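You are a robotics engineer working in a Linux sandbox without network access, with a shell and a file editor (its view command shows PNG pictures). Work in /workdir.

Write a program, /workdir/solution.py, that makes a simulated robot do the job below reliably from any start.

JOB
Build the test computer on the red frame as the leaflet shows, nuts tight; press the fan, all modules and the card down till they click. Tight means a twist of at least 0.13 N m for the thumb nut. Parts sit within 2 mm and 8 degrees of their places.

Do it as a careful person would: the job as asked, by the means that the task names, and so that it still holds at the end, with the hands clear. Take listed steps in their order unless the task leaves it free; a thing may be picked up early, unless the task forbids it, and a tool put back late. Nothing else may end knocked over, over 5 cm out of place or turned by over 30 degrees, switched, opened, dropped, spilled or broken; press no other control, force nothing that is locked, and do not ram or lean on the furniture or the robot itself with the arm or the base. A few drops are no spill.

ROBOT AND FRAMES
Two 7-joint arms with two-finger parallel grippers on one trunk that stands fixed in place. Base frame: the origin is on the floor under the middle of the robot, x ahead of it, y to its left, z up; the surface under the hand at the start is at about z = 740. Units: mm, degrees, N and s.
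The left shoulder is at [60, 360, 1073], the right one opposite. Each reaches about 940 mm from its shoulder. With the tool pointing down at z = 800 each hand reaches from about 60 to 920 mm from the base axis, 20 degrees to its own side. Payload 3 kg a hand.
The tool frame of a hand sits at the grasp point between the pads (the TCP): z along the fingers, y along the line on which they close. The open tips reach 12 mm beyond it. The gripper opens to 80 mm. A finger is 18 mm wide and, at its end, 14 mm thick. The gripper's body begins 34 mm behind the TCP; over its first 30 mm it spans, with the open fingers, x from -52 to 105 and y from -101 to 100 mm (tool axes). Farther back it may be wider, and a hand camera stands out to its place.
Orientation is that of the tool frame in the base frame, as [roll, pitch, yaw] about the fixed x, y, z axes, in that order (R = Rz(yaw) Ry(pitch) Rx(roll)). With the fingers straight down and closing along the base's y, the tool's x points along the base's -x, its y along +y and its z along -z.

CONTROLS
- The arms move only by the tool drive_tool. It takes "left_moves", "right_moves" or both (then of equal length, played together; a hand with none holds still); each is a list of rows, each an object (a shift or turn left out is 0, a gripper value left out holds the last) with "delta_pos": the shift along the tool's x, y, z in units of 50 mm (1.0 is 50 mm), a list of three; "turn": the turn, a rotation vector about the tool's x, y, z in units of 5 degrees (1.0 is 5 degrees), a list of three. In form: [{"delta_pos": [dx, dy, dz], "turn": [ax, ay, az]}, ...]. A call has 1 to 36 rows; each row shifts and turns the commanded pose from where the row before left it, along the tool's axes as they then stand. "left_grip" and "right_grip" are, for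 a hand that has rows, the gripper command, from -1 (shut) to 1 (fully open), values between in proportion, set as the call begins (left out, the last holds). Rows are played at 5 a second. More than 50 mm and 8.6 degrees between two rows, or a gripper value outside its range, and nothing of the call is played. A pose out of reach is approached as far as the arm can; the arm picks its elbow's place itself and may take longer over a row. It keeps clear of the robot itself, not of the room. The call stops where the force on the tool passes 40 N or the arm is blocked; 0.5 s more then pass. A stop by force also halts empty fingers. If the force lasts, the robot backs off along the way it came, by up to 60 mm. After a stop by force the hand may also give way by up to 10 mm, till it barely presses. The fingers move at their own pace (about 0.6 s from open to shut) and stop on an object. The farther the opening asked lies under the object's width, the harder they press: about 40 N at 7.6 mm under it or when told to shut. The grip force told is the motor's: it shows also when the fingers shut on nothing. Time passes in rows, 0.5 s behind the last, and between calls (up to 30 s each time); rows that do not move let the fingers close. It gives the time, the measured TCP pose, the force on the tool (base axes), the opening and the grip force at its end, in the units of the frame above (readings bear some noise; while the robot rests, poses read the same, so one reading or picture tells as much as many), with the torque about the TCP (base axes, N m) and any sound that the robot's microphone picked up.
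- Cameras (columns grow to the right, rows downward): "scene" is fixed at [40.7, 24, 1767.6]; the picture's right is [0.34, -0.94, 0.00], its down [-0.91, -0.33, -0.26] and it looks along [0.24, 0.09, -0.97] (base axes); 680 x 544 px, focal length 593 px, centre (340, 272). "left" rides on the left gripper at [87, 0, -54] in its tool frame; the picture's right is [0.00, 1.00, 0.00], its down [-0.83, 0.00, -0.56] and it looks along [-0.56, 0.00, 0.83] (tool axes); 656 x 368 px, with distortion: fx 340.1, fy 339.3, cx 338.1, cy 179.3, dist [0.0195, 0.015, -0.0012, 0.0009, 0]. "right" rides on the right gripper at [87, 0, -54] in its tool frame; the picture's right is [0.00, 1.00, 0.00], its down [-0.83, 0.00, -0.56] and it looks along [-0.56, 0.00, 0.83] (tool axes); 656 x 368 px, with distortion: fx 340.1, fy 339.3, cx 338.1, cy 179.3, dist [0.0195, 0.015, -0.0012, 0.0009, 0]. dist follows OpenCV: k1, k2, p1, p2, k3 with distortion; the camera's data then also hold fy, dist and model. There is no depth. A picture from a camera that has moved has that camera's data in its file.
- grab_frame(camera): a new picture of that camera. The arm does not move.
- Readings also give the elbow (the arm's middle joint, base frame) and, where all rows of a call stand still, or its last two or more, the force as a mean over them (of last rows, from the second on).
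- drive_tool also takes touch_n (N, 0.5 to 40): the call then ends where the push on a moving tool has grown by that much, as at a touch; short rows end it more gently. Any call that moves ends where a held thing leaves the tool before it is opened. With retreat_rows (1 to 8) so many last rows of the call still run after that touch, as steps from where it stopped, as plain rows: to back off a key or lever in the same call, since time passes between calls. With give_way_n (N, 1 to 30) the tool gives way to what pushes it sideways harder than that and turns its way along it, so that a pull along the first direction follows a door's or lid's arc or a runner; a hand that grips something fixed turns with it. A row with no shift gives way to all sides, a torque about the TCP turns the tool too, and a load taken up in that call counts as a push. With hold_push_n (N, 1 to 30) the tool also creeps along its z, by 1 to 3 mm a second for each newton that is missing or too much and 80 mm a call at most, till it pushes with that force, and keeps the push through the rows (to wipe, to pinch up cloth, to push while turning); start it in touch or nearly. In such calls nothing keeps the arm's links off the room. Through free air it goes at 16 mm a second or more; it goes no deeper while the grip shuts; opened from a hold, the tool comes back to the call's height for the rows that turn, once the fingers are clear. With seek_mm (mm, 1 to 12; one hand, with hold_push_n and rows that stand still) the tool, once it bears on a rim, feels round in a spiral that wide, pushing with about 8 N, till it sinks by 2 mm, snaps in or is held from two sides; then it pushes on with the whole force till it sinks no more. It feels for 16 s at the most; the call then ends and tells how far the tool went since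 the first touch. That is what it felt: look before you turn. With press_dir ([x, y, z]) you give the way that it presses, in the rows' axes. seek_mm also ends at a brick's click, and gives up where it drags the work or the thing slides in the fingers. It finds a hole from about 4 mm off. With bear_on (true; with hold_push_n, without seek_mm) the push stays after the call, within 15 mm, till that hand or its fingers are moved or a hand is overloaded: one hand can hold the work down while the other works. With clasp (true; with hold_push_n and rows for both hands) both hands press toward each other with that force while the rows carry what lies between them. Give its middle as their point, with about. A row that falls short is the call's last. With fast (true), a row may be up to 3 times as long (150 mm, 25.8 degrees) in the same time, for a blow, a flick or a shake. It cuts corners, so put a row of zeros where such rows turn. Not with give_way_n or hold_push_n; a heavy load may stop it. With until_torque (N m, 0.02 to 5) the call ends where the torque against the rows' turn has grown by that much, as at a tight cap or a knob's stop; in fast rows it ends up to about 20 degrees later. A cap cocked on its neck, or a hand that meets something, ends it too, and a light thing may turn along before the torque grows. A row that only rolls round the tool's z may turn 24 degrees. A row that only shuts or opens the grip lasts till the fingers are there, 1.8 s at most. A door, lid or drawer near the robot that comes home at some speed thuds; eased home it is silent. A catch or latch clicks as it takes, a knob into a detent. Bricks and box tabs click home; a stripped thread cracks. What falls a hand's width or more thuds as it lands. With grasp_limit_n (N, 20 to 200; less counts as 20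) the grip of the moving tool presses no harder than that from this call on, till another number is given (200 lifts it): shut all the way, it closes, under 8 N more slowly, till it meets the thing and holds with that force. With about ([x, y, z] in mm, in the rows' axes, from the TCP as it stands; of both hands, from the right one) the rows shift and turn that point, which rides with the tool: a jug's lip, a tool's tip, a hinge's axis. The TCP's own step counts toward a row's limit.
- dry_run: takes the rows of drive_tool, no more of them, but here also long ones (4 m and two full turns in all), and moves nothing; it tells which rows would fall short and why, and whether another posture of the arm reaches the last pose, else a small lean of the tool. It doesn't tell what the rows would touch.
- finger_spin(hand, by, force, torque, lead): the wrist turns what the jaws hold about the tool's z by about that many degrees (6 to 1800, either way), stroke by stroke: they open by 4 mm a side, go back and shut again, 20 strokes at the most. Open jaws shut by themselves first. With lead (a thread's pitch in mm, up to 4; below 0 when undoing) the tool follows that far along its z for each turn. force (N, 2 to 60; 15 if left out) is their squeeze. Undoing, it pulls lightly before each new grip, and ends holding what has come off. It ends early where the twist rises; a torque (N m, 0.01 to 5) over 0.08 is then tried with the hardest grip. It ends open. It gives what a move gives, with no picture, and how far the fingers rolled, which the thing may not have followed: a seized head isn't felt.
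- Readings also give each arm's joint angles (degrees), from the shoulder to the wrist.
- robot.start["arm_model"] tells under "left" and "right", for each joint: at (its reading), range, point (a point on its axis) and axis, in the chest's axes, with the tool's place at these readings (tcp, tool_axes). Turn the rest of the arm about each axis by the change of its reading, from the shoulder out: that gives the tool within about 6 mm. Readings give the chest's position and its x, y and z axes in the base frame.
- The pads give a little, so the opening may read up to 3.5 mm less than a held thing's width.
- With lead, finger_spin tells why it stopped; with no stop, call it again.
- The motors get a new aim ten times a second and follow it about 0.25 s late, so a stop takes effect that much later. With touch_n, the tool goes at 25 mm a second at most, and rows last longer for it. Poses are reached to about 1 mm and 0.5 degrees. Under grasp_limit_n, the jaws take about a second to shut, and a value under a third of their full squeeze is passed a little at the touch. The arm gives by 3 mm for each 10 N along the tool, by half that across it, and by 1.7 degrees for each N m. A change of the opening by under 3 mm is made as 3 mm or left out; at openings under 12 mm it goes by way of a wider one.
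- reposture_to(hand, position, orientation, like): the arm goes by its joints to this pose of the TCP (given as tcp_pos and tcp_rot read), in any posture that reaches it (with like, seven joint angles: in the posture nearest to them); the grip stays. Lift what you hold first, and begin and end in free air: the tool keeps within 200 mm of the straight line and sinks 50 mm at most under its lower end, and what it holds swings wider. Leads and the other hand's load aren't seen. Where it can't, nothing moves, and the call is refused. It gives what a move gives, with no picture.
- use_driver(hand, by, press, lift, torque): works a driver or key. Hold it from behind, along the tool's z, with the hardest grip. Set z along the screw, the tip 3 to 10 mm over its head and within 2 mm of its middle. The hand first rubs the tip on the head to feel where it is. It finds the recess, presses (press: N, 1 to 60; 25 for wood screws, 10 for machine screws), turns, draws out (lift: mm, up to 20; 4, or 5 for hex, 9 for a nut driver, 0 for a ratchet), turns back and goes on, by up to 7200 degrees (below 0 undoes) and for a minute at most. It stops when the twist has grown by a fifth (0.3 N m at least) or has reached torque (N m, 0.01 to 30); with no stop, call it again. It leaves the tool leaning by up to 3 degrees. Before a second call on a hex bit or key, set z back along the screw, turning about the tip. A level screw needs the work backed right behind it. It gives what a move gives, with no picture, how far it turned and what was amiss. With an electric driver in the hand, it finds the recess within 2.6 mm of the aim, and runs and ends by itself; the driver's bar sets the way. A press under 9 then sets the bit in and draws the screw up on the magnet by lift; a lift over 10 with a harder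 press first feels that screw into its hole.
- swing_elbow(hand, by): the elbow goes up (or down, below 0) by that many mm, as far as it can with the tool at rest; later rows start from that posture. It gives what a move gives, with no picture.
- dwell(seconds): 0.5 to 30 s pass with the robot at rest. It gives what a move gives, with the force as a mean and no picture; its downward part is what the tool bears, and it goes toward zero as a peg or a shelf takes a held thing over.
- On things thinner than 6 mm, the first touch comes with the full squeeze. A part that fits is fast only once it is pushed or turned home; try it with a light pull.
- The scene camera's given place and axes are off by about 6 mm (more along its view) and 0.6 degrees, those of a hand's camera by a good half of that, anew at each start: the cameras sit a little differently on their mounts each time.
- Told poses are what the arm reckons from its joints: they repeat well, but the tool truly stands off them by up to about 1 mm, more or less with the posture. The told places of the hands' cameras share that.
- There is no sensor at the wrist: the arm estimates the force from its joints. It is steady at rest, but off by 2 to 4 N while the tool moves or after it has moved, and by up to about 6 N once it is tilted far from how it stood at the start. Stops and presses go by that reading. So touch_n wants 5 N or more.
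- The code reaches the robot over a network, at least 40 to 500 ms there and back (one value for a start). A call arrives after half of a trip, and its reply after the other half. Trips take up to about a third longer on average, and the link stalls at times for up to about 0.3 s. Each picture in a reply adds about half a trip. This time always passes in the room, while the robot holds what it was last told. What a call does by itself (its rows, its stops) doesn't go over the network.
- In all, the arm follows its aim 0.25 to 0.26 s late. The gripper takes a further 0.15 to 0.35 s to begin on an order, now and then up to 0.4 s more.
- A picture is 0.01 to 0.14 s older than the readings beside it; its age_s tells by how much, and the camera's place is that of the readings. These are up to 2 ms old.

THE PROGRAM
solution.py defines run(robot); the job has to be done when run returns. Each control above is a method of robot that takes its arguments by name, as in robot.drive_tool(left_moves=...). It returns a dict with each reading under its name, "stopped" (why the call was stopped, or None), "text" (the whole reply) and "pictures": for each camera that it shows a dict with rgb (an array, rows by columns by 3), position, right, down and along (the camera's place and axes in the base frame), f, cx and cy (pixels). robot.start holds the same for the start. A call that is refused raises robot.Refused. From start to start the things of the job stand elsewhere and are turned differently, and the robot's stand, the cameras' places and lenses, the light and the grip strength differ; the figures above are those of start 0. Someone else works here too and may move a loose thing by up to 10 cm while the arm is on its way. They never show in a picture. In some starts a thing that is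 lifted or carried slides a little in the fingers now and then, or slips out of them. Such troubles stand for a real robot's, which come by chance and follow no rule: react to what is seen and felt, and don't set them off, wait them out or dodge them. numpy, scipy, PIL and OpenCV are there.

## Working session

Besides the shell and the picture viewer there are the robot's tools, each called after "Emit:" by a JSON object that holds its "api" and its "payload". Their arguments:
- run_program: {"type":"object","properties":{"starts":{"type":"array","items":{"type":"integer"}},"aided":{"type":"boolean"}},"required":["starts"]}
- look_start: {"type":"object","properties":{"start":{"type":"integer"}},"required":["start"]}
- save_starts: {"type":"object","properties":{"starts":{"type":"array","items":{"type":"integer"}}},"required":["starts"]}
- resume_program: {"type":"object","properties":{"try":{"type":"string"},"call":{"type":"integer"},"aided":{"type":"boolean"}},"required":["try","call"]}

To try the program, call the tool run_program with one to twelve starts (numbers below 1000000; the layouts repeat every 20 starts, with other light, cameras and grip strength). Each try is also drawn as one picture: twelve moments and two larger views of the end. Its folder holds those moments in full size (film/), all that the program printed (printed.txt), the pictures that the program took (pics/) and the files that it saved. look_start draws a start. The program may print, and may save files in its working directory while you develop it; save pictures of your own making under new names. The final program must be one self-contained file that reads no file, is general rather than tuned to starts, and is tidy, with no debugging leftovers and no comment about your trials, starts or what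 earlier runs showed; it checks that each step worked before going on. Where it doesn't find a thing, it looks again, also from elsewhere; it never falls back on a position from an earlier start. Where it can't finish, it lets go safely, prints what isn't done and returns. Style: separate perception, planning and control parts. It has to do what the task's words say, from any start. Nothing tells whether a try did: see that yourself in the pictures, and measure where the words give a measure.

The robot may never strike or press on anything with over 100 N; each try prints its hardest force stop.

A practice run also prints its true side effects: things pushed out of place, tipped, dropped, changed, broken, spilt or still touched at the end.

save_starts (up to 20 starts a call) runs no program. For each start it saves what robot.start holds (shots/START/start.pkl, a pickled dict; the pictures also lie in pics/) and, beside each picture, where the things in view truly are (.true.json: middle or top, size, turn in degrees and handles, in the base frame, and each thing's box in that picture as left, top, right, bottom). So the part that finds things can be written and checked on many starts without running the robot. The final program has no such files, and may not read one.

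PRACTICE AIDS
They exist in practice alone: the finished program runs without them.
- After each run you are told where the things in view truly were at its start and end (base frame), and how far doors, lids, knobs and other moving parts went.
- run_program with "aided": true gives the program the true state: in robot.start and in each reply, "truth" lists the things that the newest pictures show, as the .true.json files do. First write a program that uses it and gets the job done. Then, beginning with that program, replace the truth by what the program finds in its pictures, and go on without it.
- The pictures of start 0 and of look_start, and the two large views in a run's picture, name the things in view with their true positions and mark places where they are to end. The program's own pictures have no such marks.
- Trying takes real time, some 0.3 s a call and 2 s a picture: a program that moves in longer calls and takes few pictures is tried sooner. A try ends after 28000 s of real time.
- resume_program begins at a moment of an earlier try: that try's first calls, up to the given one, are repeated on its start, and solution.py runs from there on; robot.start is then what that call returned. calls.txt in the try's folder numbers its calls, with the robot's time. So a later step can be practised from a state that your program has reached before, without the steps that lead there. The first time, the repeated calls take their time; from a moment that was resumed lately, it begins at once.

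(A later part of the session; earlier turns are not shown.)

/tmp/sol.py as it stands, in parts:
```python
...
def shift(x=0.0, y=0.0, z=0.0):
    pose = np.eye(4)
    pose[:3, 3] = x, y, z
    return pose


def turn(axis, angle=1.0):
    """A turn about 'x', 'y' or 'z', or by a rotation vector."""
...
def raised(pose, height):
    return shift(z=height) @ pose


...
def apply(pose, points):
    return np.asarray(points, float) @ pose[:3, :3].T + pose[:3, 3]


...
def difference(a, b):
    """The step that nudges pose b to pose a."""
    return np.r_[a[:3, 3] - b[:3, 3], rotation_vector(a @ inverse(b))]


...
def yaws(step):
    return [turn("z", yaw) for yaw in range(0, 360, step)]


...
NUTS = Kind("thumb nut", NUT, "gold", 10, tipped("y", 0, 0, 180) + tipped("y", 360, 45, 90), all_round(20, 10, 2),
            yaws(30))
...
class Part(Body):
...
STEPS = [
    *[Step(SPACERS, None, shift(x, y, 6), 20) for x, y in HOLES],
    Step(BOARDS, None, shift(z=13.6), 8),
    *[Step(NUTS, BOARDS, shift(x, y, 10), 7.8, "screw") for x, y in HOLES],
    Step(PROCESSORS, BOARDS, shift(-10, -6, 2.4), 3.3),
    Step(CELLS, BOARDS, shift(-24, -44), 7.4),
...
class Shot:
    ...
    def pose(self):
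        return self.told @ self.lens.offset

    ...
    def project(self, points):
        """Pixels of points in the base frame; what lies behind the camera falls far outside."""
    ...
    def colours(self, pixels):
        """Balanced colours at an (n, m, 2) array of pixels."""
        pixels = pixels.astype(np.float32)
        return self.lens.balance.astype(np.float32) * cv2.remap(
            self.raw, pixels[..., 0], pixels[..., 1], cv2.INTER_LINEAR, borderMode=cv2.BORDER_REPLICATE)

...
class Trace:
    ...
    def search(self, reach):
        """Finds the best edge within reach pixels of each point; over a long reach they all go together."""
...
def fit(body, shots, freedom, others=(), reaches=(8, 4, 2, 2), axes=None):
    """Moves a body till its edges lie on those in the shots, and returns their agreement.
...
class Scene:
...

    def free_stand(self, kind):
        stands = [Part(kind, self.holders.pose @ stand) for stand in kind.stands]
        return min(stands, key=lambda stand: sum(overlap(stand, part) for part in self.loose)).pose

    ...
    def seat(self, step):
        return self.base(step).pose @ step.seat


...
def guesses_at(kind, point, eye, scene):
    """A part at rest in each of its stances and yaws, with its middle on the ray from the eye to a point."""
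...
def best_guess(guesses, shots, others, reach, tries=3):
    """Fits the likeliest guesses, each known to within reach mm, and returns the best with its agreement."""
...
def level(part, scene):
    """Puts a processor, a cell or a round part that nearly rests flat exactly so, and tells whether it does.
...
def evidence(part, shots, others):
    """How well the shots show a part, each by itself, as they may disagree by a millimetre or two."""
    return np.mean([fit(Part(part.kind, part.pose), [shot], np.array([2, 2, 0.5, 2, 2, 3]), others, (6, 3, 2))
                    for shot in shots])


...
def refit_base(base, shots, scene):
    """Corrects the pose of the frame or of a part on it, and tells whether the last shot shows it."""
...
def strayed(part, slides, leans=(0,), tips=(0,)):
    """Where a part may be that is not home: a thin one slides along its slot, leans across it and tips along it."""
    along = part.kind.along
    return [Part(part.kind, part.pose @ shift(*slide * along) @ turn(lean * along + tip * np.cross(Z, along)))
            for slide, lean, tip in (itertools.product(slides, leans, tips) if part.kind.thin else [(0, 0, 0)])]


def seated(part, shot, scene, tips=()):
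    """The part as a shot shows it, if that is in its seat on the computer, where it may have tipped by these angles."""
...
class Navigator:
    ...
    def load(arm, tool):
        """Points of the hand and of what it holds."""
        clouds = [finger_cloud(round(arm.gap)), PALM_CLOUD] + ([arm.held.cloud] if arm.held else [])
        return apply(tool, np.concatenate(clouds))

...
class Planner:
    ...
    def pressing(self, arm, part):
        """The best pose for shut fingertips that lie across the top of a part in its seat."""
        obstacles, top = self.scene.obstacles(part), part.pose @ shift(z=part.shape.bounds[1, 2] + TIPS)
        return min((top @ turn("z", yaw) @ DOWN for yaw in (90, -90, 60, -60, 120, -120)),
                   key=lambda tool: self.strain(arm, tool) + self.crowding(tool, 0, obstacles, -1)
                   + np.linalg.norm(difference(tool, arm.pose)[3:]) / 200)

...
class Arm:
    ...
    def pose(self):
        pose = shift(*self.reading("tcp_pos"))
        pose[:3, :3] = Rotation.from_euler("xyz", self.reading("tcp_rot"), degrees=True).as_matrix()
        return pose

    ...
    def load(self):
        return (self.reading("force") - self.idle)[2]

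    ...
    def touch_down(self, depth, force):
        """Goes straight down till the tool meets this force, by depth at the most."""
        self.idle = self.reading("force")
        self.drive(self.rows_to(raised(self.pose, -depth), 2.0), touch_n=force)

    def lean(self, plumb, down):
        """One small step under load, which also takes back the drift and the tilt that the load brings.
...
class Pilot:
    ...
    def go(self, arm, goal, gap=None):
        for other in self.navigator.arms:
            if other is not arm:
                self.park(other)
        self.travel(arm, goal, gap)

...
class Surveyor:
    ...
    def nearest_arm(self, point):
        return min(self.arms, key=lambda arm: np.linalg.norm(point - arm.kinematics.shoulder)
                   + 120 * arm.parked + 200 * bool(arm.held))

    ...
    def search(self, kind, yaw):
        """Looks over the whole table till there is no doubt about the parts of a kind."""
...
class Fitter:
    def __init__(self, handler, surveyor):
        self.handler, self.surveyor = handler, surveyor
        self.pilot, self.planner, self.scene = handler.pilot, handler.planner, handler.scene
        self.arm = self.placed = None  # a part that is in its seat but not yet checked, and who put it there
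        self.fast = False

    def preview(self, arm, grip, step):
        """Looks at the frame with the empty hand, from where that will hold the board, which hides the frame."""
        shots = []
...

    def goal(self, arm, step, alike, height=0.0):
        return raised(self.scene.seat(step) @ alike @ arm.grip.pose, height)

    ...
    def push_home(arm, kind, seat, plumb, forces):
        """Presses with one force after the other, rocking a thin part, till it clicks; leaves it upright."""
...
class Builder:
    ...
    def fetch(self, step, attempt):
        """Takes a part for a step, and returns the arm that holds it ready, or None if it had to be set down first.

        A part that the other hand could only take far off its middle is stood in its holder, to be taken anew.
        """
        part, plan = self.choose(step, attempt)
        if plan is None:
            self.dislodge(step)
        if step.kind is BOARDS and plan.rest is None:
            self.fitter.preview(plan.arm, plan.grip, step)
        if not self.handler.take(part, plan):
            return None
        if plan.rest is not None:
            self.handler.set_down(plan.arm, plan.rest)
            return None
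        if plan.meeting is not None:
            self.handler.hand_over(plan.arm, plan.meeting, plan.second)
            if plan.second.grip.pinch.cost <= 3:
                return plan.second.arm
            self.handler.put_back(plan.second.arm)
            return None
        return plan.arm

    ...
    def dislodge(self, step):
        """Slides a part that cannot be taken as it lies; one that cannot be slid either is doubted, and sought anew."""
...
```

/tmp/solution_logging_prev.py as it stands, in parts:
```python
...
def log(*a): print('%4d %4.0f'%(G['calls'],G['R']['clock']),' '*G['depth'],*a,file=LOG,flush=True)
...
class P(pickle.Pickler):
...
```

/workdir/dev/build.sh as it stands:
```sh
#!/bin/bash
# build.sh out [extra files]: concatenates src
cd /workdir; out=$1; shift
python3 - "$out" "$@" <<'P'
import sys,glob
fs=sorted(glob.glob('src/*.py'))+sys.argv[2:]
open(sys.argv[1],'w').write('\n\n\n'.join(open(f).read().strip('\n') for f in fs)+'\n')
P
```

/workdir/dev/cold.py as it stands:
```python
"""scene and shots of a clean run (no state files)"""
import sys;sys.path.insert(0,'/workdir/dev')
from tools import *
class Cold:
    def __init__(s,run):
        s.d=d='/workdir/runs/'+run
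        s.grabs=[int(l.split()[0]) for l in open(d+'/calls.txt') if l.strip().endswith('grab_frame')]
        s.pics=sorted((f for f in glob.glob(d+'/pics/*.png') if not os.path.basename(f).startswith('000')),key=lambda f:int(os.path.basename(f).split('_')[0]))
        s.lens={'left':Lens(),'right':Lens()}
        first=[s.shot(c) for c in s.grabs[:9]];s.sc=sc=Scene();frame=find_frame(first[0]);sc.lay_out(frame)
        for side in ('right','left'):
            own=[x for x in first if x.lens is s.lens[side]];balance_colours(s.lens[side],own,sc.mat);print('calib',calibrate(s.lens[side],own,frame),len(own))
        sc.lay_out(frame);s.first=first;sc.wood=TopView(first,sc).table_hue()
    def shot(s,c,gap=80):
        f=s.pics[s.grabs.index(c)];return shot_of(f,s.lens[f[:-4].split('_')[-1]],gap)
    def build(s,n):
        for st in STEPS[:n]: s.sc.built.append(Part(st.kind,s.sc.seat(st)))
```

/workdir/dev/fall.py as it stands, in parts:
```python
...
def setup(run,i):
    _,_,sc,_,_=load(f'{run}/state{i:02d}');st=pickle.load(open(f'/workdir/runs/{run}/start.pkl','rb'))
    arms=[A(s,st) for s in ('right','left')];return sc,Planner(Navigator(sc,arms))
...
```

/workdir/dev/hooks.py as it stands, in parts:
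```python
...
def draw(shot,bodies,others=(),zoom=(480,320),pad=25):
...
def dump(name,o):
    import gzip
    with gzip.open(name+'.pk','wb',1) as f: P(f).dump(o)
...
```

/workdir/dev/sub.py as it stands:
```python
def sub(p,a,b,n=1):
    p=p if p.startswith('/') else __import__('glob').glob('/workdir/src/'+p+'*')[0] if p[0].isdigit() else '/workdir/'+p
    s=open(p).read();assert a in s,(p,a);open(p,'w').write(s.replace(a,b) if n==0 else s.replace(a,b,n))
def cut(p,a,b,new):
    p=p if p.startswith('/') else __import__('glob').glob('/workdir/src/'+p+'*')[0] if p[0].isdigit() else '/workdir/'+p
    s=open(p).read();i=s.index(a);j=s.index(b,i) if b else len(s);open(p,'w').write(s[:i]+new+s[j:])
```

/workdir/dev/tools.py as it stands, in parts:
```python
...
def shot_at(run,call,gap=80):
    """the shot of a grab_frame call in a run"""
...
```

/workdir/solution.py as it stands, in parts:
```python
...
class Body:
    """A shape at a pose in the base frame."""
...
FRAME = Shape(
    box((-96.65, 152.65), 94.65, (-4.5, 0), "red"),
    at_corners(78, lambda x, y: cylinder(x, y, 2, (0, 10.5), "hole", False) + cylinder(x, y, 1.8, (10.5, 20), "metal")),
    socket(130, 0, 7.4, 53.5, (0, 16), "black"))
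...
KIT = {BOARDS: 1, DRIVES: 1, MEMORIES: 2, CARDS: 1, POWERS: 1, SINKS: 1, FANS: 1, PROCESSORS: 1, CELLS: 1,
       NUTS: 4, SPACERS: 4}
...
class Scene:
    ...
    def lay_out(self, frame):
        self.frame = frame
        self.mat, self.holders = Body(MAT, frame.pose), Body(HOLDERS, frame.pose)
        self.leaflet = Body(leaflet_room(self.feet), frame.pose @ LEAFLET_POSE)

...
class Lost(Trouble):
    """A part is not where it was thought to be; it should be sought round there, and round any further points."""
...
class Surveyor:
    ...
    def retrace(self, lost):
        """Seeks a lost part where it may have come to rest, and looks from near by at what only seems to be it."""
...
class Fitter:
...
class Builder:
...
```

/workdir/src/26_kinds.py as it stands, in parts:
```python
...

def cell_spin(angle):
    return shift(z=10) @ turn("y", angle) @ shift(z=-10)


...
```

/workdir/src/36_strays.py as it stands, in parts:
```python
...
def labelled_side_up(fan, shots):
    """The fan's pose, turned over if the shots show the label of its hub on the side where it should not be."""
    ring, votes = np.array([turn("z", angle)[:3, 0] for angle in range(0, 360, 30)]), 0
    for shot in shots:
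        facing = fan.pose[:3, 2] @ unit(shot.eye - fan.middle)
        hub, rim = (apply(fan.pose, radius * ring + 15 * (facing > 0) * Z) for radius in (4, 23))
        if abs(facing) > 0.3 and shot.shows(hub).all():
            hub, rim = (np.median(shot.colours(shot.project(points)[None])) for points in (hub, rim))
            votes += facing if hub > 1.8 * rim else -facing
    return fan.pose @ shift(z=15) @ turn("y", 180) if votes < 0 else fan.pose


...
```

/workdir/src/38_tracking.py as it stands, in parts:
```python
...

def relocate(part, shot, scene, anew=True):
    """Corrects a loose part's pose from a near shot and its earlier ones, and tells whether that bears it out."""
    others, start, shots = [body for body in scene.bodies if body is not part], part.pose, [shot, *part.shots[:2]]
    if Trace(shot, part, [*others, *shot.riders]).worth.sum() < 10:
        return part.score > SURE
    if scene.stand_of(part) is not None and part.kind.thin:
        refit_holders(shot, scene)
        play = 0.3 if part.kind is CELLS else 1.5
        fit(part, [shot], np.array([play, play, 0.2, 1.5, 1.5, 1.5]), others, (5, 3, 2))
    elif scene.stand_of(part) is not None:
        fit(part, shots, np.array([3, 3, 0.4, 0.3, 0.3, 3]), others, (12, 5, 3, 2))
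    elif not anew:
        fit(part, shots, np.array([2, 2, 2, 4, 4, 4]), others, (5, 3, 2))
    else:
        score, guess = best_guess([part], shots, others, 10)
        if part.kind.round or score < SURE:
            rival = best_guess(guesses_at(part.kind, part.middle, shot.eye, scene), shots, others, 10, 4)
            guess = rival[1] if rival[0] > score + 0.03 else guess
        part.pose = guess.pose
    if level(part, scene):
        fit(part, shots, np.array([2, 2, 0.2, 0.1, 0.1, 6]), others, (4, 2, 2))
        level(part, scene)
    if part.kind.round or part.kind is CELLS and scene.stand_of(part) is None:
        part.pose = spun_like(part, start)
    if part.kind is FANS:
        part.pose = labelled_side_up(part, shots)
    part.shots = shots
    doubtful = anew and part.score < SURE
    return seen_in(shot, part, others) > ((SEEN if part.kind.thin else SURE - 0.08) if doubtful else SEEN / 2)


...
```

View /tmp/m1.png

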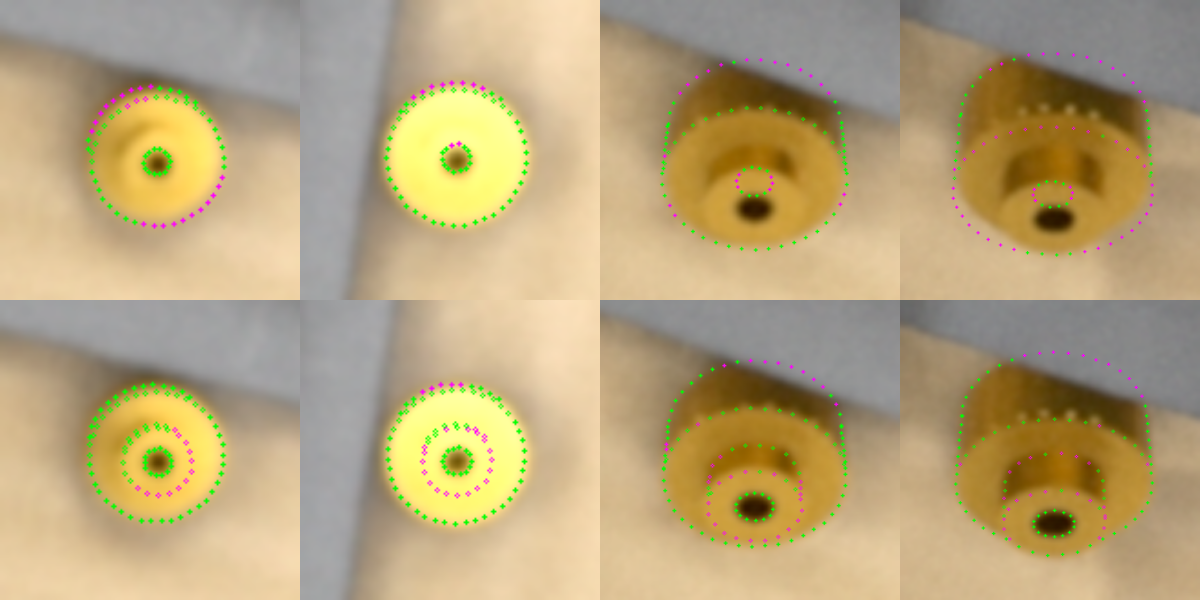

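```bash
cd /workdir; cp -r src /tmp/src_064; cat > dev/e.py <<'EOF'
from sub import *
sub('38','''def relocate(part, shot, scene, anew=True):
''','''def bore_shows(nut, shot):
    """How much darker a shot is at the upper mouth of a standing nut's bore than round it, up to 1."""
    mouth = (5 if nut.tilt < 90 else -10) * Z
    bore, rim = (np.median(shot.colours(shot.project(apply(nut.pose, mouth + radius * RING))[None])[..., 0])
                 for radius in (0.8, 3.6))
    return max(1 - bore / (rim + 0.01), 0)


def right_way_up(nut, shot, scene, others):
    """A standing nut's pose, turned over if the shot shows its bore where it would be then."""
    fitted = [best_guess([guess], [shot], others, 6) for guess in guesses_at(NUTS, nut.middle, shot.eye, scene)[:2]]
    best = max(fitted, key=lambda entry: entry[0] + bore_shows(entry[1], shot))[1]
    return best.pose if abs(best.tilt - nut.tilt) > 90 and bore_shows(best, shot) > bore_shows(nut, shot) + 0.2 else nut.pose


def relocate(part, shot, scene, anew=True):
''')
sub('38','''        part.pose = guess.pose
    if level(part, scene):
''','''        part.pose = guess.pose
        if part.kind is NUTS and abs(part.tilt - 90) > 78:
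            part.pose = right_way_up(part, shot, scene, others)
    if level(part, scene):
''')
sub('36','''    ring, votes = np.array([turn("z", angle)[:3, 0] for angle in range(0, 360, 30)]), 0
''','''    votes = 0
''')
sub('36','radius * ring + 15','radius * RING + 15')
sub('26','''def cell_spin(angle):''','''RING = np.array([yaw[:3, 0] for yaw in yaws(30)])


def cell_spin(angle):''')
EOF
dev/py dev/e.py
cat > /tmp/t_j.py <<'EOF'
import sys,re;sys.path.insert(0,'/workdir/dev')
from cold import *
from fall import setup
half=int(sys.argv[1])
if half==0:
    C=pickle.load(open('/tmp/c624.pk','rb'));sc=C.sc;N=Part(NUTS,shift(707,92,749.7))
    for c in (174,176):
        s=C.shot(c,33);print(c,relocate(N,s,sc,c==174),N.middle,N.tilt,bore_shows(N,s))
    C=pickle.load(open('/tmp/c626.pk','rb'));sc=C.sc;st=STEPS[14];P=Part(st.kind,raised(sc.seat(st),2.8));sc.built.append(P)
    for c in (558,560,562,564,581,583,661,663,695,697):
        s=C.shot(c,80 if c<600 else 20);r=seated(P,s,sc);g=Part(P.kind,P.pose);v=fit(g,[s],np.array([0.8,0.8,2.5,2,2,2]),[b for b in sc.bodies if b is not P],(6,4,2))
        print(c,r is not None,round(v,2),difference(g.pose,P.pose),flush=True)
for n in list(range(600,624))[half::2][:12 if half else 8]:
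    r='06%d_start%d'%(2+(n>611),n);L=open('/workdir/runs/'+r+'/log.txt').read().splitlines();out=[];step=0
    for i,l in enumerate(L):
        m=re.search(r'=== step (\d+)',l)
        if m: step=int(m[1])
        m=re.search(r'take nut \[(.*?)\] t(\d+)',l)
        if m and m[2] in('0','180'):
            nxt=next((x for x in L[i+1:i+6] if 'reloc nut' in x or 'TROUBLE' in x),'TROUBLE')
            if 'TROUBLE' in nxt: continue
            c=int(nxt.split()[0]);sc,pl=setup(r,step);s=shot_at(r,c,33);mid=np.array(m[1].split(),float)
            sc.loose=[p for p in sc.loose if np.linalg.norm(p.middle-mid)>15]
            G=[best_guess([g],[s],sc.bodies,6) for g in guesses_at(NUTS,mid,s.eye,sc)[:2]]
            out.append('%s>%s '%(m[2],nxt.split()[-1])+'/'.join('%.2f+%.2f'%(v,bore_shows(p,s)) for v,p in G))
    print(n,' | '.join(out),flush=True)
EOF
(timeout 100 dev/py /tmp/t_j.py 0 > /tmp/o0 2>&1 & sleep 2; timeout 100 dev/py /tmp/t_j.py 1 > /tmp/o1 2>&1; wait); cat /tmp/o0 /tmp/o1; grep -n "def pressing" -A16 src/56_grasping.py; sed -n 1,200p dev/mk
```

```text
174 True [707.38  90.98 747.18] 180.0 0.8239975
176 True [707.39  91.08 747.18] 180.0 0.8280759
558 False 0.19 [ 0.32  0.77 -2.15 -1.21  1.13  0.16]
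560 False 0.16 [ 0.07  0.11  0.28 -0.25  0.23  0.05]
562 False 0.08 [-0.48  0.31 -0.72 -0.17 -1.65  0.42]
564 False 0.1 [-0.28 -0.09 -0.19  0.24 -0.94 -0.47]
581 False 0.29 [ 0.05  0.    0.06 -0.02  0.16  0.31]
583 False 0.39 [-0.18  0.02 -0.39 -0.01 -0.63  0.17]
661 True 0.34 [ 0.4   0.02  0.52 -0.19  1.37  0.31]
663 False 0.17 [-0.2   0.04  0.91 -0.65 -0.59  0.64]
695 True 0.46 [ 0.44 -0.29  1.87 -0.4   0.56  0.36]
697 True 0.37 [ 0.26 -0.01 -0.31  0.02  0.9   0.38]
600 0>t0 0.80+0.90/0.19+0.00 | 0>t0 0.83+0.86/0.25+0.00 | 0>t0 0.80+0.70/0.42+0.70 | 0>t0 0.89+0.93/0.14+0.00
602 0>t0 0.81+0.91/0.23+0.01 | 0>t0 0.84+0.88/0.33+0.01 | 0>t0 0.84+0.87/0.17+0.00 | 0>t0 0.69+0.60/0.15+0.01
604 0>t0 0.87+0.87/0.17+0.03 | 0>t0 0.84+0.85/0.19+0.00 | 0>t0 0.88+0.88/0.21+0.00 | 0>t0 0.85+0.93/0.25+0.00
606 0>t0 0.86+0.94/0.24+0.00 | 0>t0 0.88+0.92/0.18+0.00 | 0>t0 0.89+0.94/0.18+0.01 | 0>t0 0.85+0.94/0.21+0.00
608 0>t0 0.84+0.89/0.23+0.01 | 0>t0 0.80+0.80/0.38+0.80 | 0>t0 0.87+0.90/0.14+0.00 | 0>t0 0.83+0.94/0.18+0.00
610 0>t0 0.82+0.95/0.27+0.01 | 0>t0 0.64+0.59/0.19+0.01 | 0>t0 0.84+0.84/0.25+0.00 | 0>t0 0.87+0.95/0.27+0.00 | 0>t0 0.83+0.93/0.26+0.00
612 0>t0 0.79+0.85/0.45+0.02 | 0>t0 0.81+0.87/0.38+0.00 | 0>t0 0.82+0.87/0.35+0.01 | 0>t0 0.83+0.86/0.39+0.01
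614 
601 0>t0 0.86+0.83/0.37+0.01 | 0>t0 0.84+0.87/0.21+0.00 | 0>t0 0.86+0.94/0.20+0.00 | 0>t0 0.83+0.90/0.17+0.01
603 0>t0 0.86+0.93/0.18+0.01 | 0>t0 0.80+0.90/0.27+0.00 | 0>t0 0.83+0.85/0.15+0.00 | 0>t0 0.82+0.64/0.43+0.64
605 0>t0 0.84+0.94/0.26+0.00 | 0>t0 0.83+0.88/0.35+0.00 | 0>t0 0.84+0.88/0.26+0.01 | 0>t0 0.82+0.95/0.26+0.00
607 0>t0 0.85+0.82/0.16+0.00 | 0>t0 0.80+0.77/0.45+0.77 | 0>t0 0.77+0.80/0.16+0.01 | 180>t180 0.39+0.00/0.78+0.67 | 0>t0 0.82+0.89/0.30+0.00
609 0>t0 0.83+0.89/0.23+0.02 | 0>t0 0.84+0.95/0.20+0.00 | 0>t0 0.88+0.91/0.25+0.00
611 
613 0>t0 0.86+0.91/0.32+0.00 | 0>t0 0.80+0.26/0.42+0.00 | 0>t0 0.83+0.91/0.30+0.01 | 0>t0 0.88+0.87/0.26+0.02
615 0>t0 0.88+0.88/0.29+0.00 | 0>t0 0.80+0.88/0.35+0.00 | 0>t0 0.82+0.61/0.38+0.61 | 0>t0 0.55+0.69/0.17+0.01
617 0>t0 0.83+0.91/0.21+0.02 | 0>t0 0.85+0.82/0.22+0.01 | 0>t0 0.86+0.84/0.12+0.00 | 0>t0 0.83+0.95/0.21+0.00
619 0>t0 0.86+0.83/0.23+0.00 | 0>t0 0.77+0.86/0.25+0.01 | 0>t0 0.81+0.91/0.24+0.03 | 0>t0 0.86+0.82/0.26+0.00
621 0>t0 0.01+0.02/0.01+0.02 | 0>t0 0.83+0.82/0.15+0.01 | 0>t0 0.86+0.88/0.18+0.02 | 0>t0 0.87+0.93/0.18+0.01 | 0>t0 0.86+0.94/0.19+0.00
623 0>t0 0.80+0.89/0.24+0.00 | 0>t0 0.84+0.87/0.34+0.00 | 0>t0 0.87+0.88/0.31+0.00 | 0>t0 0.84+0.38/0.29+0.37 | 0>t0 0.86+0.92/0.30+0.00
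180:    def pressing(self, arm, part):
181-        """The best pose for shut fingertips that lie across the top of a part in its seat."""
182-        obstacles, top = self.scene.obstacles(part), part.pose @ shift(z=part.shape.bounds[1, 2] + TIPS)
183-        return min((top @ turn("z", yaw) @ DOWN for yaw in (90, -90, 60, -60, 120, -120)),
184-                   key=lambda tool: self.strain(arm, tool) + self.crowding(tool, 0, obstacles, -1)
185-                   + np.linalg.norm(difference(tool, arm.pose)[3:]) / 200)
186-
187-    def free_places(self, part):
188-        """Places on the mat with room for a part, the best first."""
189-        points = apply(self.scene.mat.pose, [(x, y, -10) for x in range(-300, 361, 15) for y in range(-170, 101, 15)])
190-        obstacles = self.scene.obstacles(part, self.scene.mat)
191-        size = part.shape.radius if part.kind.round else np.median(np.diff(part.shape.bounds, axis=0)) / 2
192-        free = np.min([body.distance(points + (0, 0, z)) for body in obstacles for z in (8, 30)], 0) - size
193-        edge = np.min([points[:, :2] - points[:, :2].min(0), points[:, :2].max(0) - points[:, :2]], (0, 2))
194-        reach = np.array([np.linalg.norm((points - arm.kinematics.shoulder)[:, :2], axis=1) for arm in self.arms])
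195-        usable = (free > 14) & (edge + 8 > size) & ((reach > 340) & (reach < 680)).any(0)
196-        order = np.argsort(np.linalg.norm(points - part.middle, axis=1) / 15 - np.minimum(free, 50))
#!/bin/bash
# mk [SCREW=0] [LAST=4] [SKIP=5,6] [RESUME=runs/x/stateNN.pk] [DUMP=0] [EXTRA=file]: builds solution.py with the dev hooks
cd /workdir; SCREW=1;LAST=99;SKIP=;RESUME=;DUMP=1;EXTRA=
for a in "$@"; do eval "$a"; done
[ -n "$RESUME" ] && RESUME=$(realpath $RESUME)
echo "SCREW=$SCREW;LAST=$LAST;SKIP=[$SKIP];RESUME='$RESUME';DUMP=$DUMP" > /tmp/flags.py
dev/build.sh solution.py /tmp/flags.py dev/hooks.py $EXTRA; python3 -m pyflakes solution.py 2>/dev/null | grep -i undefined; python3 -c "import ast;ast.parse(open('solution.py').read())"
```

```bash
cd /workdir; cat > /tmp/t_k.py <<'EOF'
import sys,re;sys.path.insert(0,'/workdir/dev')
from cold import *
C=pickle.load(open('/tmp/c626.pk','rb'));sc=C.sc;st=STEPS[14];P=Part(st.kind,raised(sc.seat(st),2.8));ims=[]
for cs in ((558,560),(562,564),(581,583),(661,663),(695,697),(C.grabs[-2],C.grabs[-1])):
    S=[C.shot(c,80 if c<600 or c>700 else 20) for c in cs];refit_base(sc.landmark,S,sc);P=Part(st.kind,raised(sc.seat(st),2.8))
    t=time.time();v,g=best_guess(strayed(P,(0,),(0,-7,7,-14,14)),S,sc.bodies,4,5)
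    print(cs,round(v,2),round(evidence(g,S,sc.bodies),2),difference(g.pose,P.pose),difference(g.pose,P.pose)[:3]@P.pose[:3,:3],round(time.time()-t,1),flush=True)
    ims.append(np.hstack([cv2.resize(draw(s,[g],sc.bodies,zoom=3,pad=30),(640,220)) for s in S]))
cv2.imwrite('/tmp/m1.png',np.vstack(ims)[...,::-1])
EOF
dev/py /tmp/t_k.py; grep -n "MEMORIES *=" -A8 src/26_kinds.py;  grep -n "def regrip" -A14 src/56_grasping.py; grep -n -i "resume" -B1 -A14 dev/hooks.py | head -90
```

```text
(558, 560) 0.53 0.5 [ 0.19 -2.64 13.78 -1.65 -9.75 -0.05] [ 2.62  0.13 13.79] 1.6
(562, 564) 0.5 0.47 [ -0.25  -2.38  14.2   -2.5  -10.03   0.11] [ 2.34 -0.3  14.21] 1.6
(581, 583) 0.41 0.4 [  1.49 -13.55   7.36  -0.1  -11.5   -0.18] [13.55  1.41  7.37] 1.5
(661, 663) 0.31 0.29 [-1.63  3.76 13.28  8.04  2.18  1.1 ] [-3.77 -1.65 13.28] 1.5
(695, 697) 0.5 0.58 [-0.72 -1.62  7.95 -0.17  5.67  0.17] [ 1.62 -0.74  7.95] 1.5
(949, 951) 0.0 0.0 [  0.     0.     0.     0.1  -14.     0.02] [0. 0. 0.] 0.1
88:MEMORIES = Kind("memory module", MEMORY, "green", 25, tipped("x", 180, 0) + tipped("x", 360, 90),
89-                [*[Pinch((x, 0, 25), Y, 5.6, 8, 8, abs(x) / 12, play=5) for x in (0, 24, -24, 42, -42)],
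90-                 Pinch((0, 0, 28), Y, 5.6, 10, 8, 7),
91-                 *[Pinch((x, 0, 15.7), Z, 31.5, 8.4, -1, low=True) for x in (-48, 48, -24, 24)]],
92-                stands=[shift(x, 35, -10) @ turn("z", 90) for x in (208, 254)], thin=True)
93-DRIVES = Kind("drive", DRIVE, "dark", 40, tipped("y", 180, 0, 90),
94-              [Pinch((0, 0, 60), X, 7, 4), *[Pinch((0, y, 60), X, 7, 4, 8, 3) for y in (35, -35)],
95-               *[Pinch((0, y, 35), Z, 70, 9, -1, low=True) for y in (-35, 35, -15, 15)]],
96-              stands=[shift(310, 40, -10)], thin=True)
167:    def regrip(self, arm, part):
168-        """How to take hold of a part in its seat, to turn it."""
169-        best, obstacles = Plan(np.inf), self.scene.obstacles(part)
170-        for grip in grips(part):
171-            if grip.pinch.cost == 0 and lean_of(grip.pose) <= min(grip.pinch.lean, 8):
172-                tool, opening = part.pose @ grip.pose, grip.openings[1]
173-                if hand_room(tool, opening, obstacles) < 0.3:
174-                    opening = grip.pinch.width + 2.5
175-                cost = grip.cost + self.strain(arm, tool) + np.linalg.norm(difference(tool, arm.pose)[3:]) / 100
176-                cost += self.crowding(tool, opening, obstacles, -1.5)
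177-                best = min(best, Plan(cost, arm, grip, opening), key=lambda plan: plan.cost)
178-        return best
179-
180-    def pressing(self, arm, part):
181-        """The best pose for shut fingertips that lie across the top of a part in its seat."""
174-def _(f,s):
175:    if not RESUME: return f(s)
176:    G['first'],G['calls'],sc,A,_=load(RESUME);s.scene.__dict__.update(sc.__dict__)
177-    for a,(l,m,p) in zip(s.arms,A): a.lens,a.mount,a.parked=l,m,p
178-def run(robot):
179-    st=dict(robot.start)
180:    if RESUME:
181:        st=pickle.load(open(os.path.dirname(RESUME)+'/start.pkl','rb'));pics=st['pictures'];st.update(robot.start);st['pictures']=pics
182-    pickle.dump(st,open('start.pkl','wb'));G['R']=dict(st)
183-    try:
184-        b=Builder(Count(robot,st));G['b']=b;b.build();log('END real %d'%(time.time()-G['t0']))
185-    except Exception: log(traceback.format_exc());raise
```

View /tmp/m1.png

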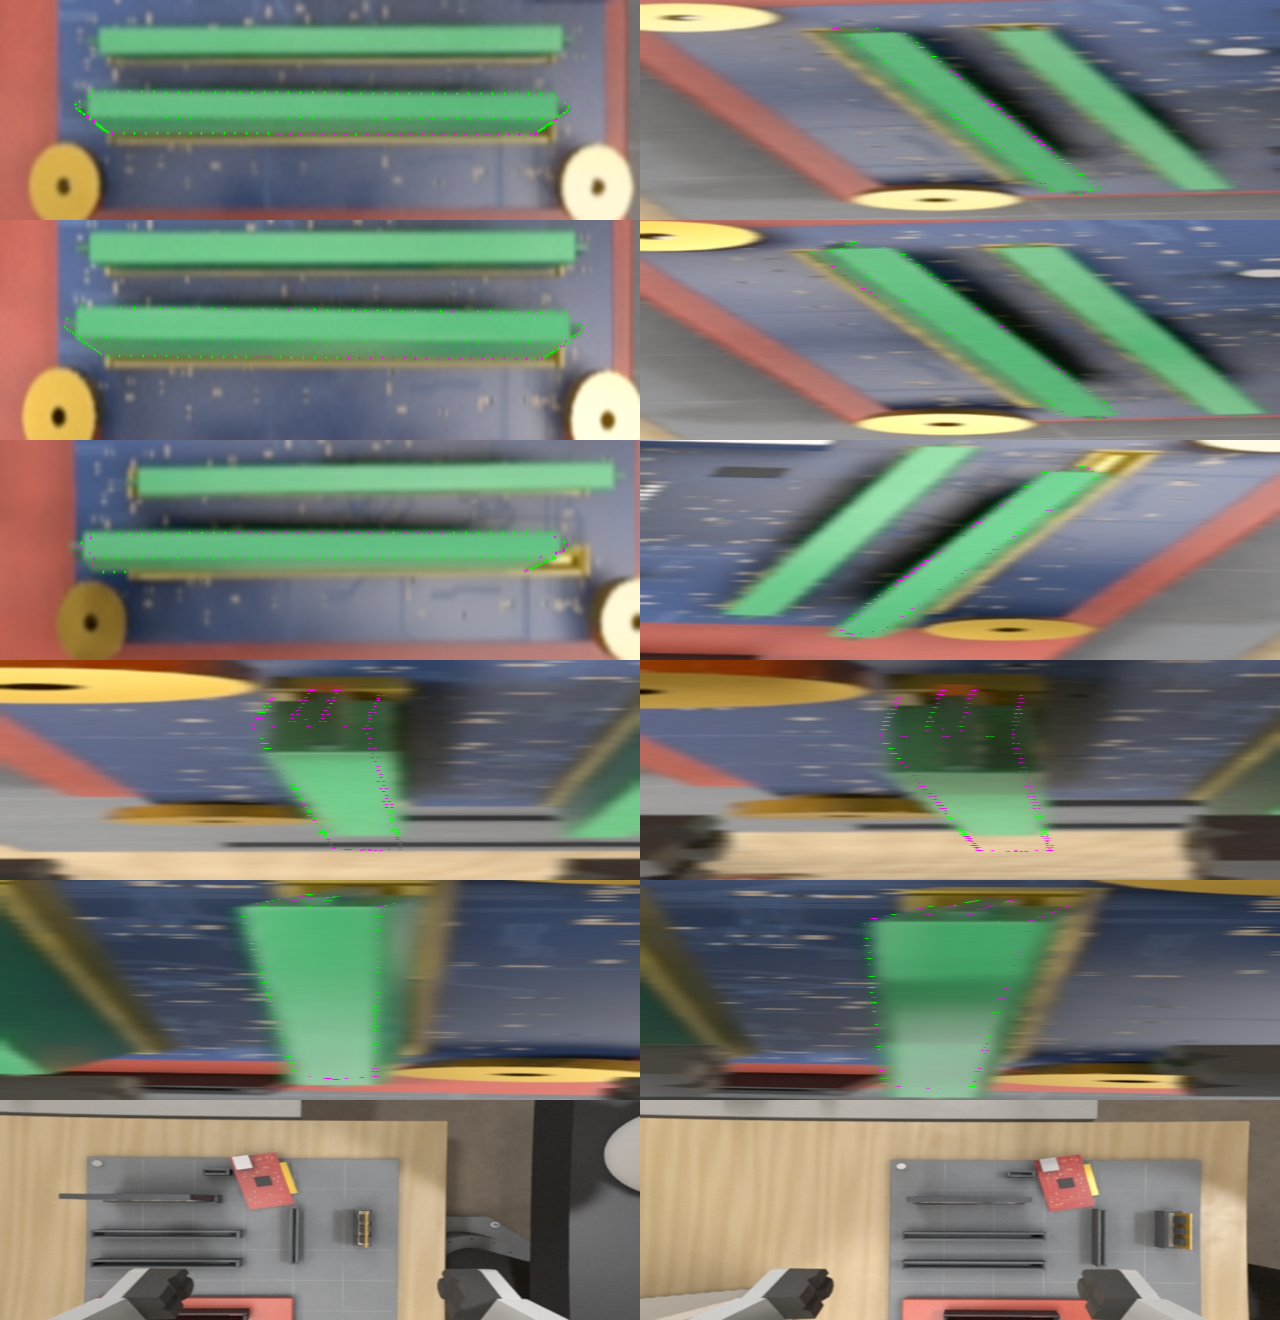

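```bash
cd /workdir; cat > dev/e.py <<'EOF'
from sub import *
sub('35','''    def free_stand(self, kind):
''','''    def in_slot_of(self, step):
        """The loose part that stands in a step's slot, though it may lean there, if there is one."""
        for part in self.loose:
            for twin in yaws(part.kind.stances[0][1]) if part.kind is step.kind and part.kind.thin else ():
                off = difference(part.pose @ twin, self.seat(step))
                if np.linalg.norm(off[:2]) < 6 and abs(off[2]) < 20 and np.linalg.norm(off[3:]) < 20:
                    return part
        return None

    def free_stand(self, kind):
''')
sub('75','''        self.fast = False

''','''        self.fast = False
        self.adopted = []  # the steps for which a dropped part has been pressed where it stood

''')
sub('75','''    def goal(self, arm, step, alike, height=0.0):
''','''    def adopt(self, step, fallen):
        """Rights a part that has dropped into its slot with the shut fingertips, and presses it home."""
        self.adopted.append(step)
        self.scene.loose.remove(fallen)
        arm = self.arm = self.surveyor.nearest_arm(fallen.middle)
        part = self.placed = Part(step.kind, raised(self.scene.seat(step), 2.8))
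        self.fast = arm.clicked = False
        self.scene.built.append(part)
        goal, top = self.planner.pressing(arm, part), part.shape.bounds[1, 2] * Z
        self.pilot.go(arm, shift(*(apply(fallen.pose, top) - apply(part.pose, top))[:2], 22) @ goal, 0)
        arm.touch_down(28, 8)
        for _ in range(8):
            arm.lean(goal, 0)
        self.push_home(arm, part.kind, part.pose, raised(goal, -10), (20, 28))
        self.fast = arm.clicked

    def goal(self, arm, step, alike, height=0.0):
''')
sub('80','''        if plan is None:
            self.dislodge(step)
''','''        if plan is None:
            fallen = self.scene.in_slot_of(step) if step.fastening else None
            if fallen is None or self.fitter.adopted.count(step) > attempt // 5:
                self.dislodge(step)
            self.fitter.adopt(step, fallen)
            return None
''')
sub('80','''or None if it had to be set down first.''','''or None if none does yet.''')
EOF
dev/py dev/e.py; sed -n 150,176p dev/hooks.py; grep -n "def load" -A10 dev/tools.py dev/hooks.py; grep -n "def shift" -A4 src/10*; grep -n "POWERS *=\|CARDS *=" -A1 src/26*
mkdir -p /tmp/r626; cp runs/063_start616/start.pkl /tmp/r626/
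cat > /tmp/t_l.py <<'EOF'
import sys,re;sys.path.insert(0,'/workdir/dev')
from cold import *
C=pickle.load(open('/tmp/c626.pk','rb'));sc=C.sc;A=load('063_start616/state03')[3]
print([p.kind.name for p in sc.loose],len(sc.built))
def plain(b): return (b.kind.name if hasattr(b,'kind') else None,b.pose)
D=dict(mat=sc.mat.pose,frame=sc.frame.pose,built=[plain(b) for b in sc.built],loose=[plain(b) for b in sc.loose],wood=sc.wood,feet=sc.feet,lens=[C.lens[k].__dict__ for k in('right','left')],mount=[a[1] for a in A])
pickle.dump(D,open('/tmp/r626/cold.pk','wb'))
EOF
dev/py /tmp/t_l.py
```

```text
    import gzip
    with gzip.open(name+'.pk','wb',1) as f: P(f).dump(o)
def load(path):
    import gzip
    u=pickle.Unpickler.__new__(type('U',(pickle.Unpickler,),{'persistent_load':lambda s,k:OBJ[k]}));u.__init__(gzip.open(path));memo={}
    def fix(o):
        if id(o) in memo: return memo[id(o)][0]
        if isinstance(o,dict) and '_cls' in o:
            n=object.__new__(GL[o['_cls']]);memo[id(o)]=n,o;n.__dict__.update({k:fix(v) for k,v in o.items() if k!='_cls'})
            if isinstance(n,Shot): n.raw=n.raw.astype(np.float32)/255
            return n
        return type(o)(map(fix,o)) if isinstance(o,(list,tuple)) else o
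    return fix(u.load())
@around_(Builder,'do')
def _(f,s,step):
    i=STEPS.index(step);G['step']=step
    if i<G.get('first',0) or i>LAST or i in SKIP: return
    for p in s.scene.loose: p.shots=[]
    dump('state%02d'%i,(i,G['calls'],s.scene,[(a.lens,a.mount,a.parked) for a in s.arms],[G['R'][k] for k in KEEP]))
    log('=== step',i,step.kind.name,'real %d'%(time.time()-G['t0']));G['depth']=1
    try: return f(s,step)
    finally: G['depth']=0
KEEP=['arm_model']
@around_(Surveyor,'survey')
def _(f,s):
    if not RESUME: return f(s)
    G['first'],G['calls'],sc,A,_=load(RESUME);s.scene.__dict__.update(sc.__dict__)
dev/tools.py:89:def load(path):
dev/tools.py-90-    if not path.startswith('/'): path=sorted(glob.glob('/workdir/runs/'+path+'*'))[0]
dev/tools.py-91-    u=pickle.Unpickler.__new__(type('U',(pickle.Unpickler,),{'persistent_load':lambda s,k:OBJ[k]}));u.__init__(gzip.open(path));memo={}
dev/tools.py-92-    def fix(o):
dev/tools.py-93-        if id(o) in memo: return memo[id(o)][0]
dev/tools.py-94-        if isinstance(o,dict) and '_cls' in o:
dev/tools.py-95-            n=object.__new__(getattr(sol,o['_cls']));memo[id(o)]=n,o;n.__dict__.update({k:fix(v) for k,v in o.items() if k!='_cls'})
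dev/tools.py-96-            if isinstance(n,Scene): n.__dict__.setdefault('stray',None);n.__dict__.setdefault('missed',[])
dev/tools.py-97-            if isinstance(n,Shot): n.raw=n.raw.astype(np.float32)/255
dev/tools.py-98-            return n
dev/tools.py-99-        return type(o)(map(fix,o)) if isinstance(o,(list,tuple)) else o
--
dev/hooks.py:152:def load(path):
dev/hooks.py-153-    import gzip
dev/hooks.py-154-    u=pickle.Unpickler.__new__(type('U',(pickle.Unpickler,),{'persistent_load':lambda s,k:OBJ[k]}));u.__init__(gzip.open(path));memo={}
dev/hooks.py-155-    def fix(o):
dev/hooks.py-156-        if id(o) in memo: return memo[id(o)][0]
dev/hooks.py-157-        if isinstance(o,dict) and '_cls' in o:
dev/hooks.py-158-            n=object.__new__(GL[o['_cls']]);memo[id(o)]=n,o;n.__dict__.update({k:fix(v) for k,v in o.items() if k!='_cls'})
dev/hooks.py-159-            if isinstance(n,Shot): n.raw=n.raw.astype(np.float32)/255
dev/hooks.py-160-            return n
dev/hooks.py-161-        return type(o)(map(fix,o)) if isinstance(o,(list,tuple)) else o
dev/hooks.py-162-    return fix(u.load())
13:def shift(x=0.0, y=0.0, z=0.0):
14-    pose = np.eye(4)
15-    pose[:3, 3] = x, y, z
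16-    return pose
17-
97:POWERS = Kind("power module", POWER, "gold", 20, tipped("x", 180, 0) + tipped("x", 360, 90),
98-              [Pinch((0, 0, 28), Y, 10.8, 8, 16), Pinch((0, 0, 13), X, 52, 8, -1)],
--
100:CARDS = Kind("card", CARD, "red", 32, tipped("x", 360, 0, 90, -90),
101-             [*[Pinch((x, 0, 45), Y, 1.6, 6, 8, cost) for x, cost in ((0, 0), (5, 1.5), (10, 4), (14, 4.5))],
['drive', 'card', 'power module'] 14
```

```bash
cd /workdir; cat > /tmp/x626.py <<'EOF'
def _survey(s):
    D=pickle.load(open('/tmp/r626/cold.pk','rb'));sc=s.scene;K={k.name:k for k in KIT}
    sc.feet=D['feet'];sc.wood=D['wood'];sc.lay_out(Body(FRAME,D['mat']));sc.frame.pose=D['frame']
    sc.built=[Part(K[n],p) for n,p in D['built']];sc.loose=[Part(K[n],p) for n,p in D['loose']]
    for a,l,m in zip(s.arms,D['lens'],D['mount']): a.lens.__dict__.update(l);a.mount=m;a.parked=abs(a.pose[1,3])>550
    G['first'],G['calls']=14,557;st=STEPS[14];G['step']=st
    s.retrace(Lost('fell',Part(st.kind,raised(sc.seat(st),50))))
Surveyor.survey=_survey
_adopt=Fitter.adopt
def _a(s,step,fallen):
    log('ADOPT',np.round(difference(fallen.pose,s.scene.seat(step)),1));_adopt(s,step,fallen);log('adopted',s.fast)
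Fitter.adopt=_a
_do=Builder.do
def _d(s,step):
    n=[0];adv=s.advance
    def a(st,attempt):
        if attempt>5: raise KeyboardInterrupt
        return adv(st,attempt)
    s.advance=a
    try: return _do(s,step)
    except KeyboardInterrupt: log('cut')
    finally: del s.advance
Builder.do=_d
EOF
touch /tmp/r626/state.pk; cp /tmp/r626/cold.pk /workdir/dev/cold.pk; mkdir -p dev/r626; cp /tmp/r626/* dev/r626/; sed -i 's#/tmp/r626#/workdir/dev/r626#' /tmp/x626.py; dev/mk DUMP=0 LAST=14 RESUME=dev/r626/state.pk EXTRA=/tmp/x626.py; tail -5 solution.py
```

```text
    s.advance=a
    try: return _do(s,step)
    except KeyboardInterrupt: log('cut')
    finally: del s.advance
Builder.do=_d
```

Emit:
{"api": "resume_program", "payload": {"try": "064_start626", "call": 557}}

```text
start 626: the program ran to its end; ended at 2072 s after 178 calls; force stops 1, the hardest at 40 N; side effects: none; picture: runs/065_start626/film.png
truly, at the start (base frame, mm): nylon spacer middle [422.0, 153.0, 754.0], turned 45.0 degrees; nylon spacer middle [450.0, 383.0, 746.0], turned -5.0 degrees; nylon spacer middle [322.0, 216.0, 746.0], turned -70.0 degrees; nylon spacer middle [401.0, -111.0, 754.0], turned 40.0 degrees; blue main board middle [549.0, 252.0, 770.0], turned -90.0 degrees; processor middle [391.0, 310.0, 757.0], turned -85.0 degrees; alloy heat sink middle [355.0, 85.0, 763.0], turned 25.0 degrees; test drive middle [566.0, -282.0, 783.0], turned -90.0 degrees; clock cell middle [516.0, -325.0, 758.0], turned 0.0 degrees; thumb nut middle [322.0, -294.0, 749.0], turned -103.0 degrees; thumb nut middle [323.0, -48.0, 747.0], turned -51.0 degrees; thumb nut middle [381.0, 168.0, 755.0], turned 143.0 degrees; thumb nut middle [352.0, -135.0, 755.0],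 turned -147.0 degrees; cooler fan middle [637.0, -345.0, 757.0], turned -5.0 degrees; green memory module middle [561.0, -180.0, 764.0], turned 0.0 degrees; green memory module middle [561.0, -226.0, 764.0], turned 0.0 degrees
truly, at the end (base frame, mm): nylon spacer middle [600.0, 105.0, 764.0], turned 57.0 degrees; nylon spacer middle [444.0, -52.0, 764.0], turned -12.0 degrees; nylon spacer middle [443.0, 104.0, 764.0], turned -67.0 degrees; blue main board middle [522.0, 27.0, 785.0], turned -90.0 degrees; alloy heat sink middle [515.0, 37.0, 794.0], turned 90.0 degrees; test drive middle [566.0, -282.0, 783.0], turned -90.0 degrees; clock cell middle [478.0, 51.0, 782.0], turned -90.0 degrees; thumb nut middle [444.0, -52.0, 779.0], turned -88.0 degrees; thumb nut middle [444.0, 104.0, 779.0], turned -74.0 degrees; thumb nut middle [600.0, 105.0, 779.0], turned 178.0 degrees; cooler fan middle [515.0, 37.0, 810.0], turned 0.0 degrees; green memory module middle [566.0, 27.0, 788.0], turned -89.0 degrees; green memory module middle [585.0, 26.0, 791.0], turned -90.0 degrees; power module middle [373.0, -238.0, 768.0], turned -90.0 degrees; network card middle [469.0, -312.0, 753.0], turned 103.0 degrees; yellow duster middle [535.0, -564.0, 762.0], its own corners [[588.0, -509.0, 741.0], [633.0, -594.0, 743.0], [503.0, -532.0, 792.0], [483.0, -489.0, 741.0]], 20% lying open
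```

```bash
cd /workdir; cp /tmp/solution_clean_064.py solution.py; cut -c1-210 runs/065_start626/log.txt | head -60
```

```text
 561 1352  stock - [] + module(583,26 t19 s28) n 18
 565 1371  stock - ['module'] + module(583,25 t11 s42) n 18
 565 1371  === step 14 memory module real 2029
 571 1409   stock - [] +  n 18
 571 1409   ADOPT [  1.1  -2.8   3.1  -2.1 -11.2  -0.1]
 574 1434   touch_down 1 [-5.1 -1.8 22.7 -0.1  0.1  0. ]  -> [-4.4 -1.9  1.7 -0.1  0.1  0. ] F[ 1.4  0.  -0.9] gap 0.0
 589 1454   bear 7 [-0.2  0.5  1.6  0.2 -0.2 -0.1] F[ 1.8  4.7 19.8] gap 0.0
 591 1458   bear 1 [ 3.1  0.5  1.2  0.1 -0.1 -0.1] F[ 3.1  5.5 20.4] gap 0.0
 599 1478   bear 3 [ 0.1  0.1  1.3 -0.  -0.1 -0.1] F[ 0.7  3.8 27.3] gap 0.0
 601 1482   bear 1 [ 2.4  0.1  1.6 -0.  -0.3  0. ] F[ 1.9  5.  28.2] gap 0.0
 613 1508   PUSH memo tips (20, 28) no 31 [ 0.4 -0.4  1.8 -0.1  0.1 -0.2] F[ 1.5 -0.1  2. ] gap 0.0
 613 1508   adopted False
 617 1512   base board 0.64 [ 0.6 -0.3  0.3 -0. ] total [-4.  -0.8  1.6  0.5]
 617 1512   sits False 0.18 [-0.2 -0.2  0.4] t0.3 
 621 1519   base board 0.65 [ 0.2 -0.1 -0.1 -0. ] total [-3.7 -0.9  1.5  0.5]
 621 1519   sits False 0.06 [-0.4 -1.   0.1] t1.1 
 623 1523   base board 0.70 [-0.3 -0.4  0.3  0.1] total [-4.  -1.2  1.8  0.5]
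 623 1523   sits False 0.32 [-2.1 -0.3 -4.2] t4.0 
 623 1523   TROUBLE Lost the memory module does not sit in its seat
 627 1533   stock - [] +  n 18
 633 1560   stock - [] +  n 18
 633 1560   SLIDE module [583.4  25.1 791.3] sl79 right way [-9.3 34.8  0. ] tool [ 0.  -0.  27.8] lean 0 
 637 1599   touch_down 1 [ -2.1  -2.6   7.8  -0.1   0.  104.4]  -> [ -2.2  -2.7   1.7  -0.1   0.  104.4] F[ 1.7  0.9 -1.3] gap 0.0
 639 1605   slid [-4.2 20.2 49.9]
 639 1605   TROUBLE Lost the memory module has been slid aside
 645 1614   stock - [] + module(581,25 t16 s29) n 18
 649 1633   stock - ['module'] + module(583,25 t3 s36) n 18
 653 1656   stock - ['module'] + module(580,30 t17 s33) n 18
 659 1681   stock - ['module'] + module(584,26 t11 s42) n 18
 665 1718   stock - ['module'] + module(579,27 t1 s64) n 18
 665 1718   SLIDE module [579.5  27.1 792.5] sl89 left way [ -7.8 -29.    0. ] tool [ 0.  0. 28.] lean 0 
 670 1760   touch_down 1 [  -5.4   -0.5    9.5   -0.3   -0.1 -105.8]  -> [  -4.6   -1.1    0.5   -0.3   -0.1 -105.8] F[ 1.2  0.7 -0.5] gap 0.0
 672 1766   slid [ -1.7 -11.6  49.2]
 672 1766   TROUBLE Lost the memory module has been slid aside
 678 1775   stock - [] + module(580,24 t7 s30) n 18
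 684 1798   stock - ['module'] + module(580,25 t5 s30) n 18
 688 1824   stock - ['module'] + module(583,23 t14 s32) n 18
 692 1846   stock - ['module'] + module(580,26 t5 s31) n 18
 698 1885   stock - ['module'] + module(582,29 t14 s28) n 18
 705 1912   stock - ['module'] + module(582,26 t14 s27) n 18
 705 1912   TROUBLE Lost the memory module is out of reach where it lies
 709 1948   stock - [] + module(581,28 t10 s35) n 18
 714 1972   stock - ['module'] + module(582,28 t13 s36) n 18
 720 2009   stock - [] +  n 18
 729 2025   stock - ['module'] + module(580,27 t10 s36) n 18
 729 2025   take module [580.1  27.1 789.2] t10 right cost 27.6 lean 26 open 13  handover
 733 2063   reloc module 0.62 [   5.2    3.     0.8  -12.3  -12.2 -178.9] t1 
 733 2063  cut
 735 2072  END real 3105
```

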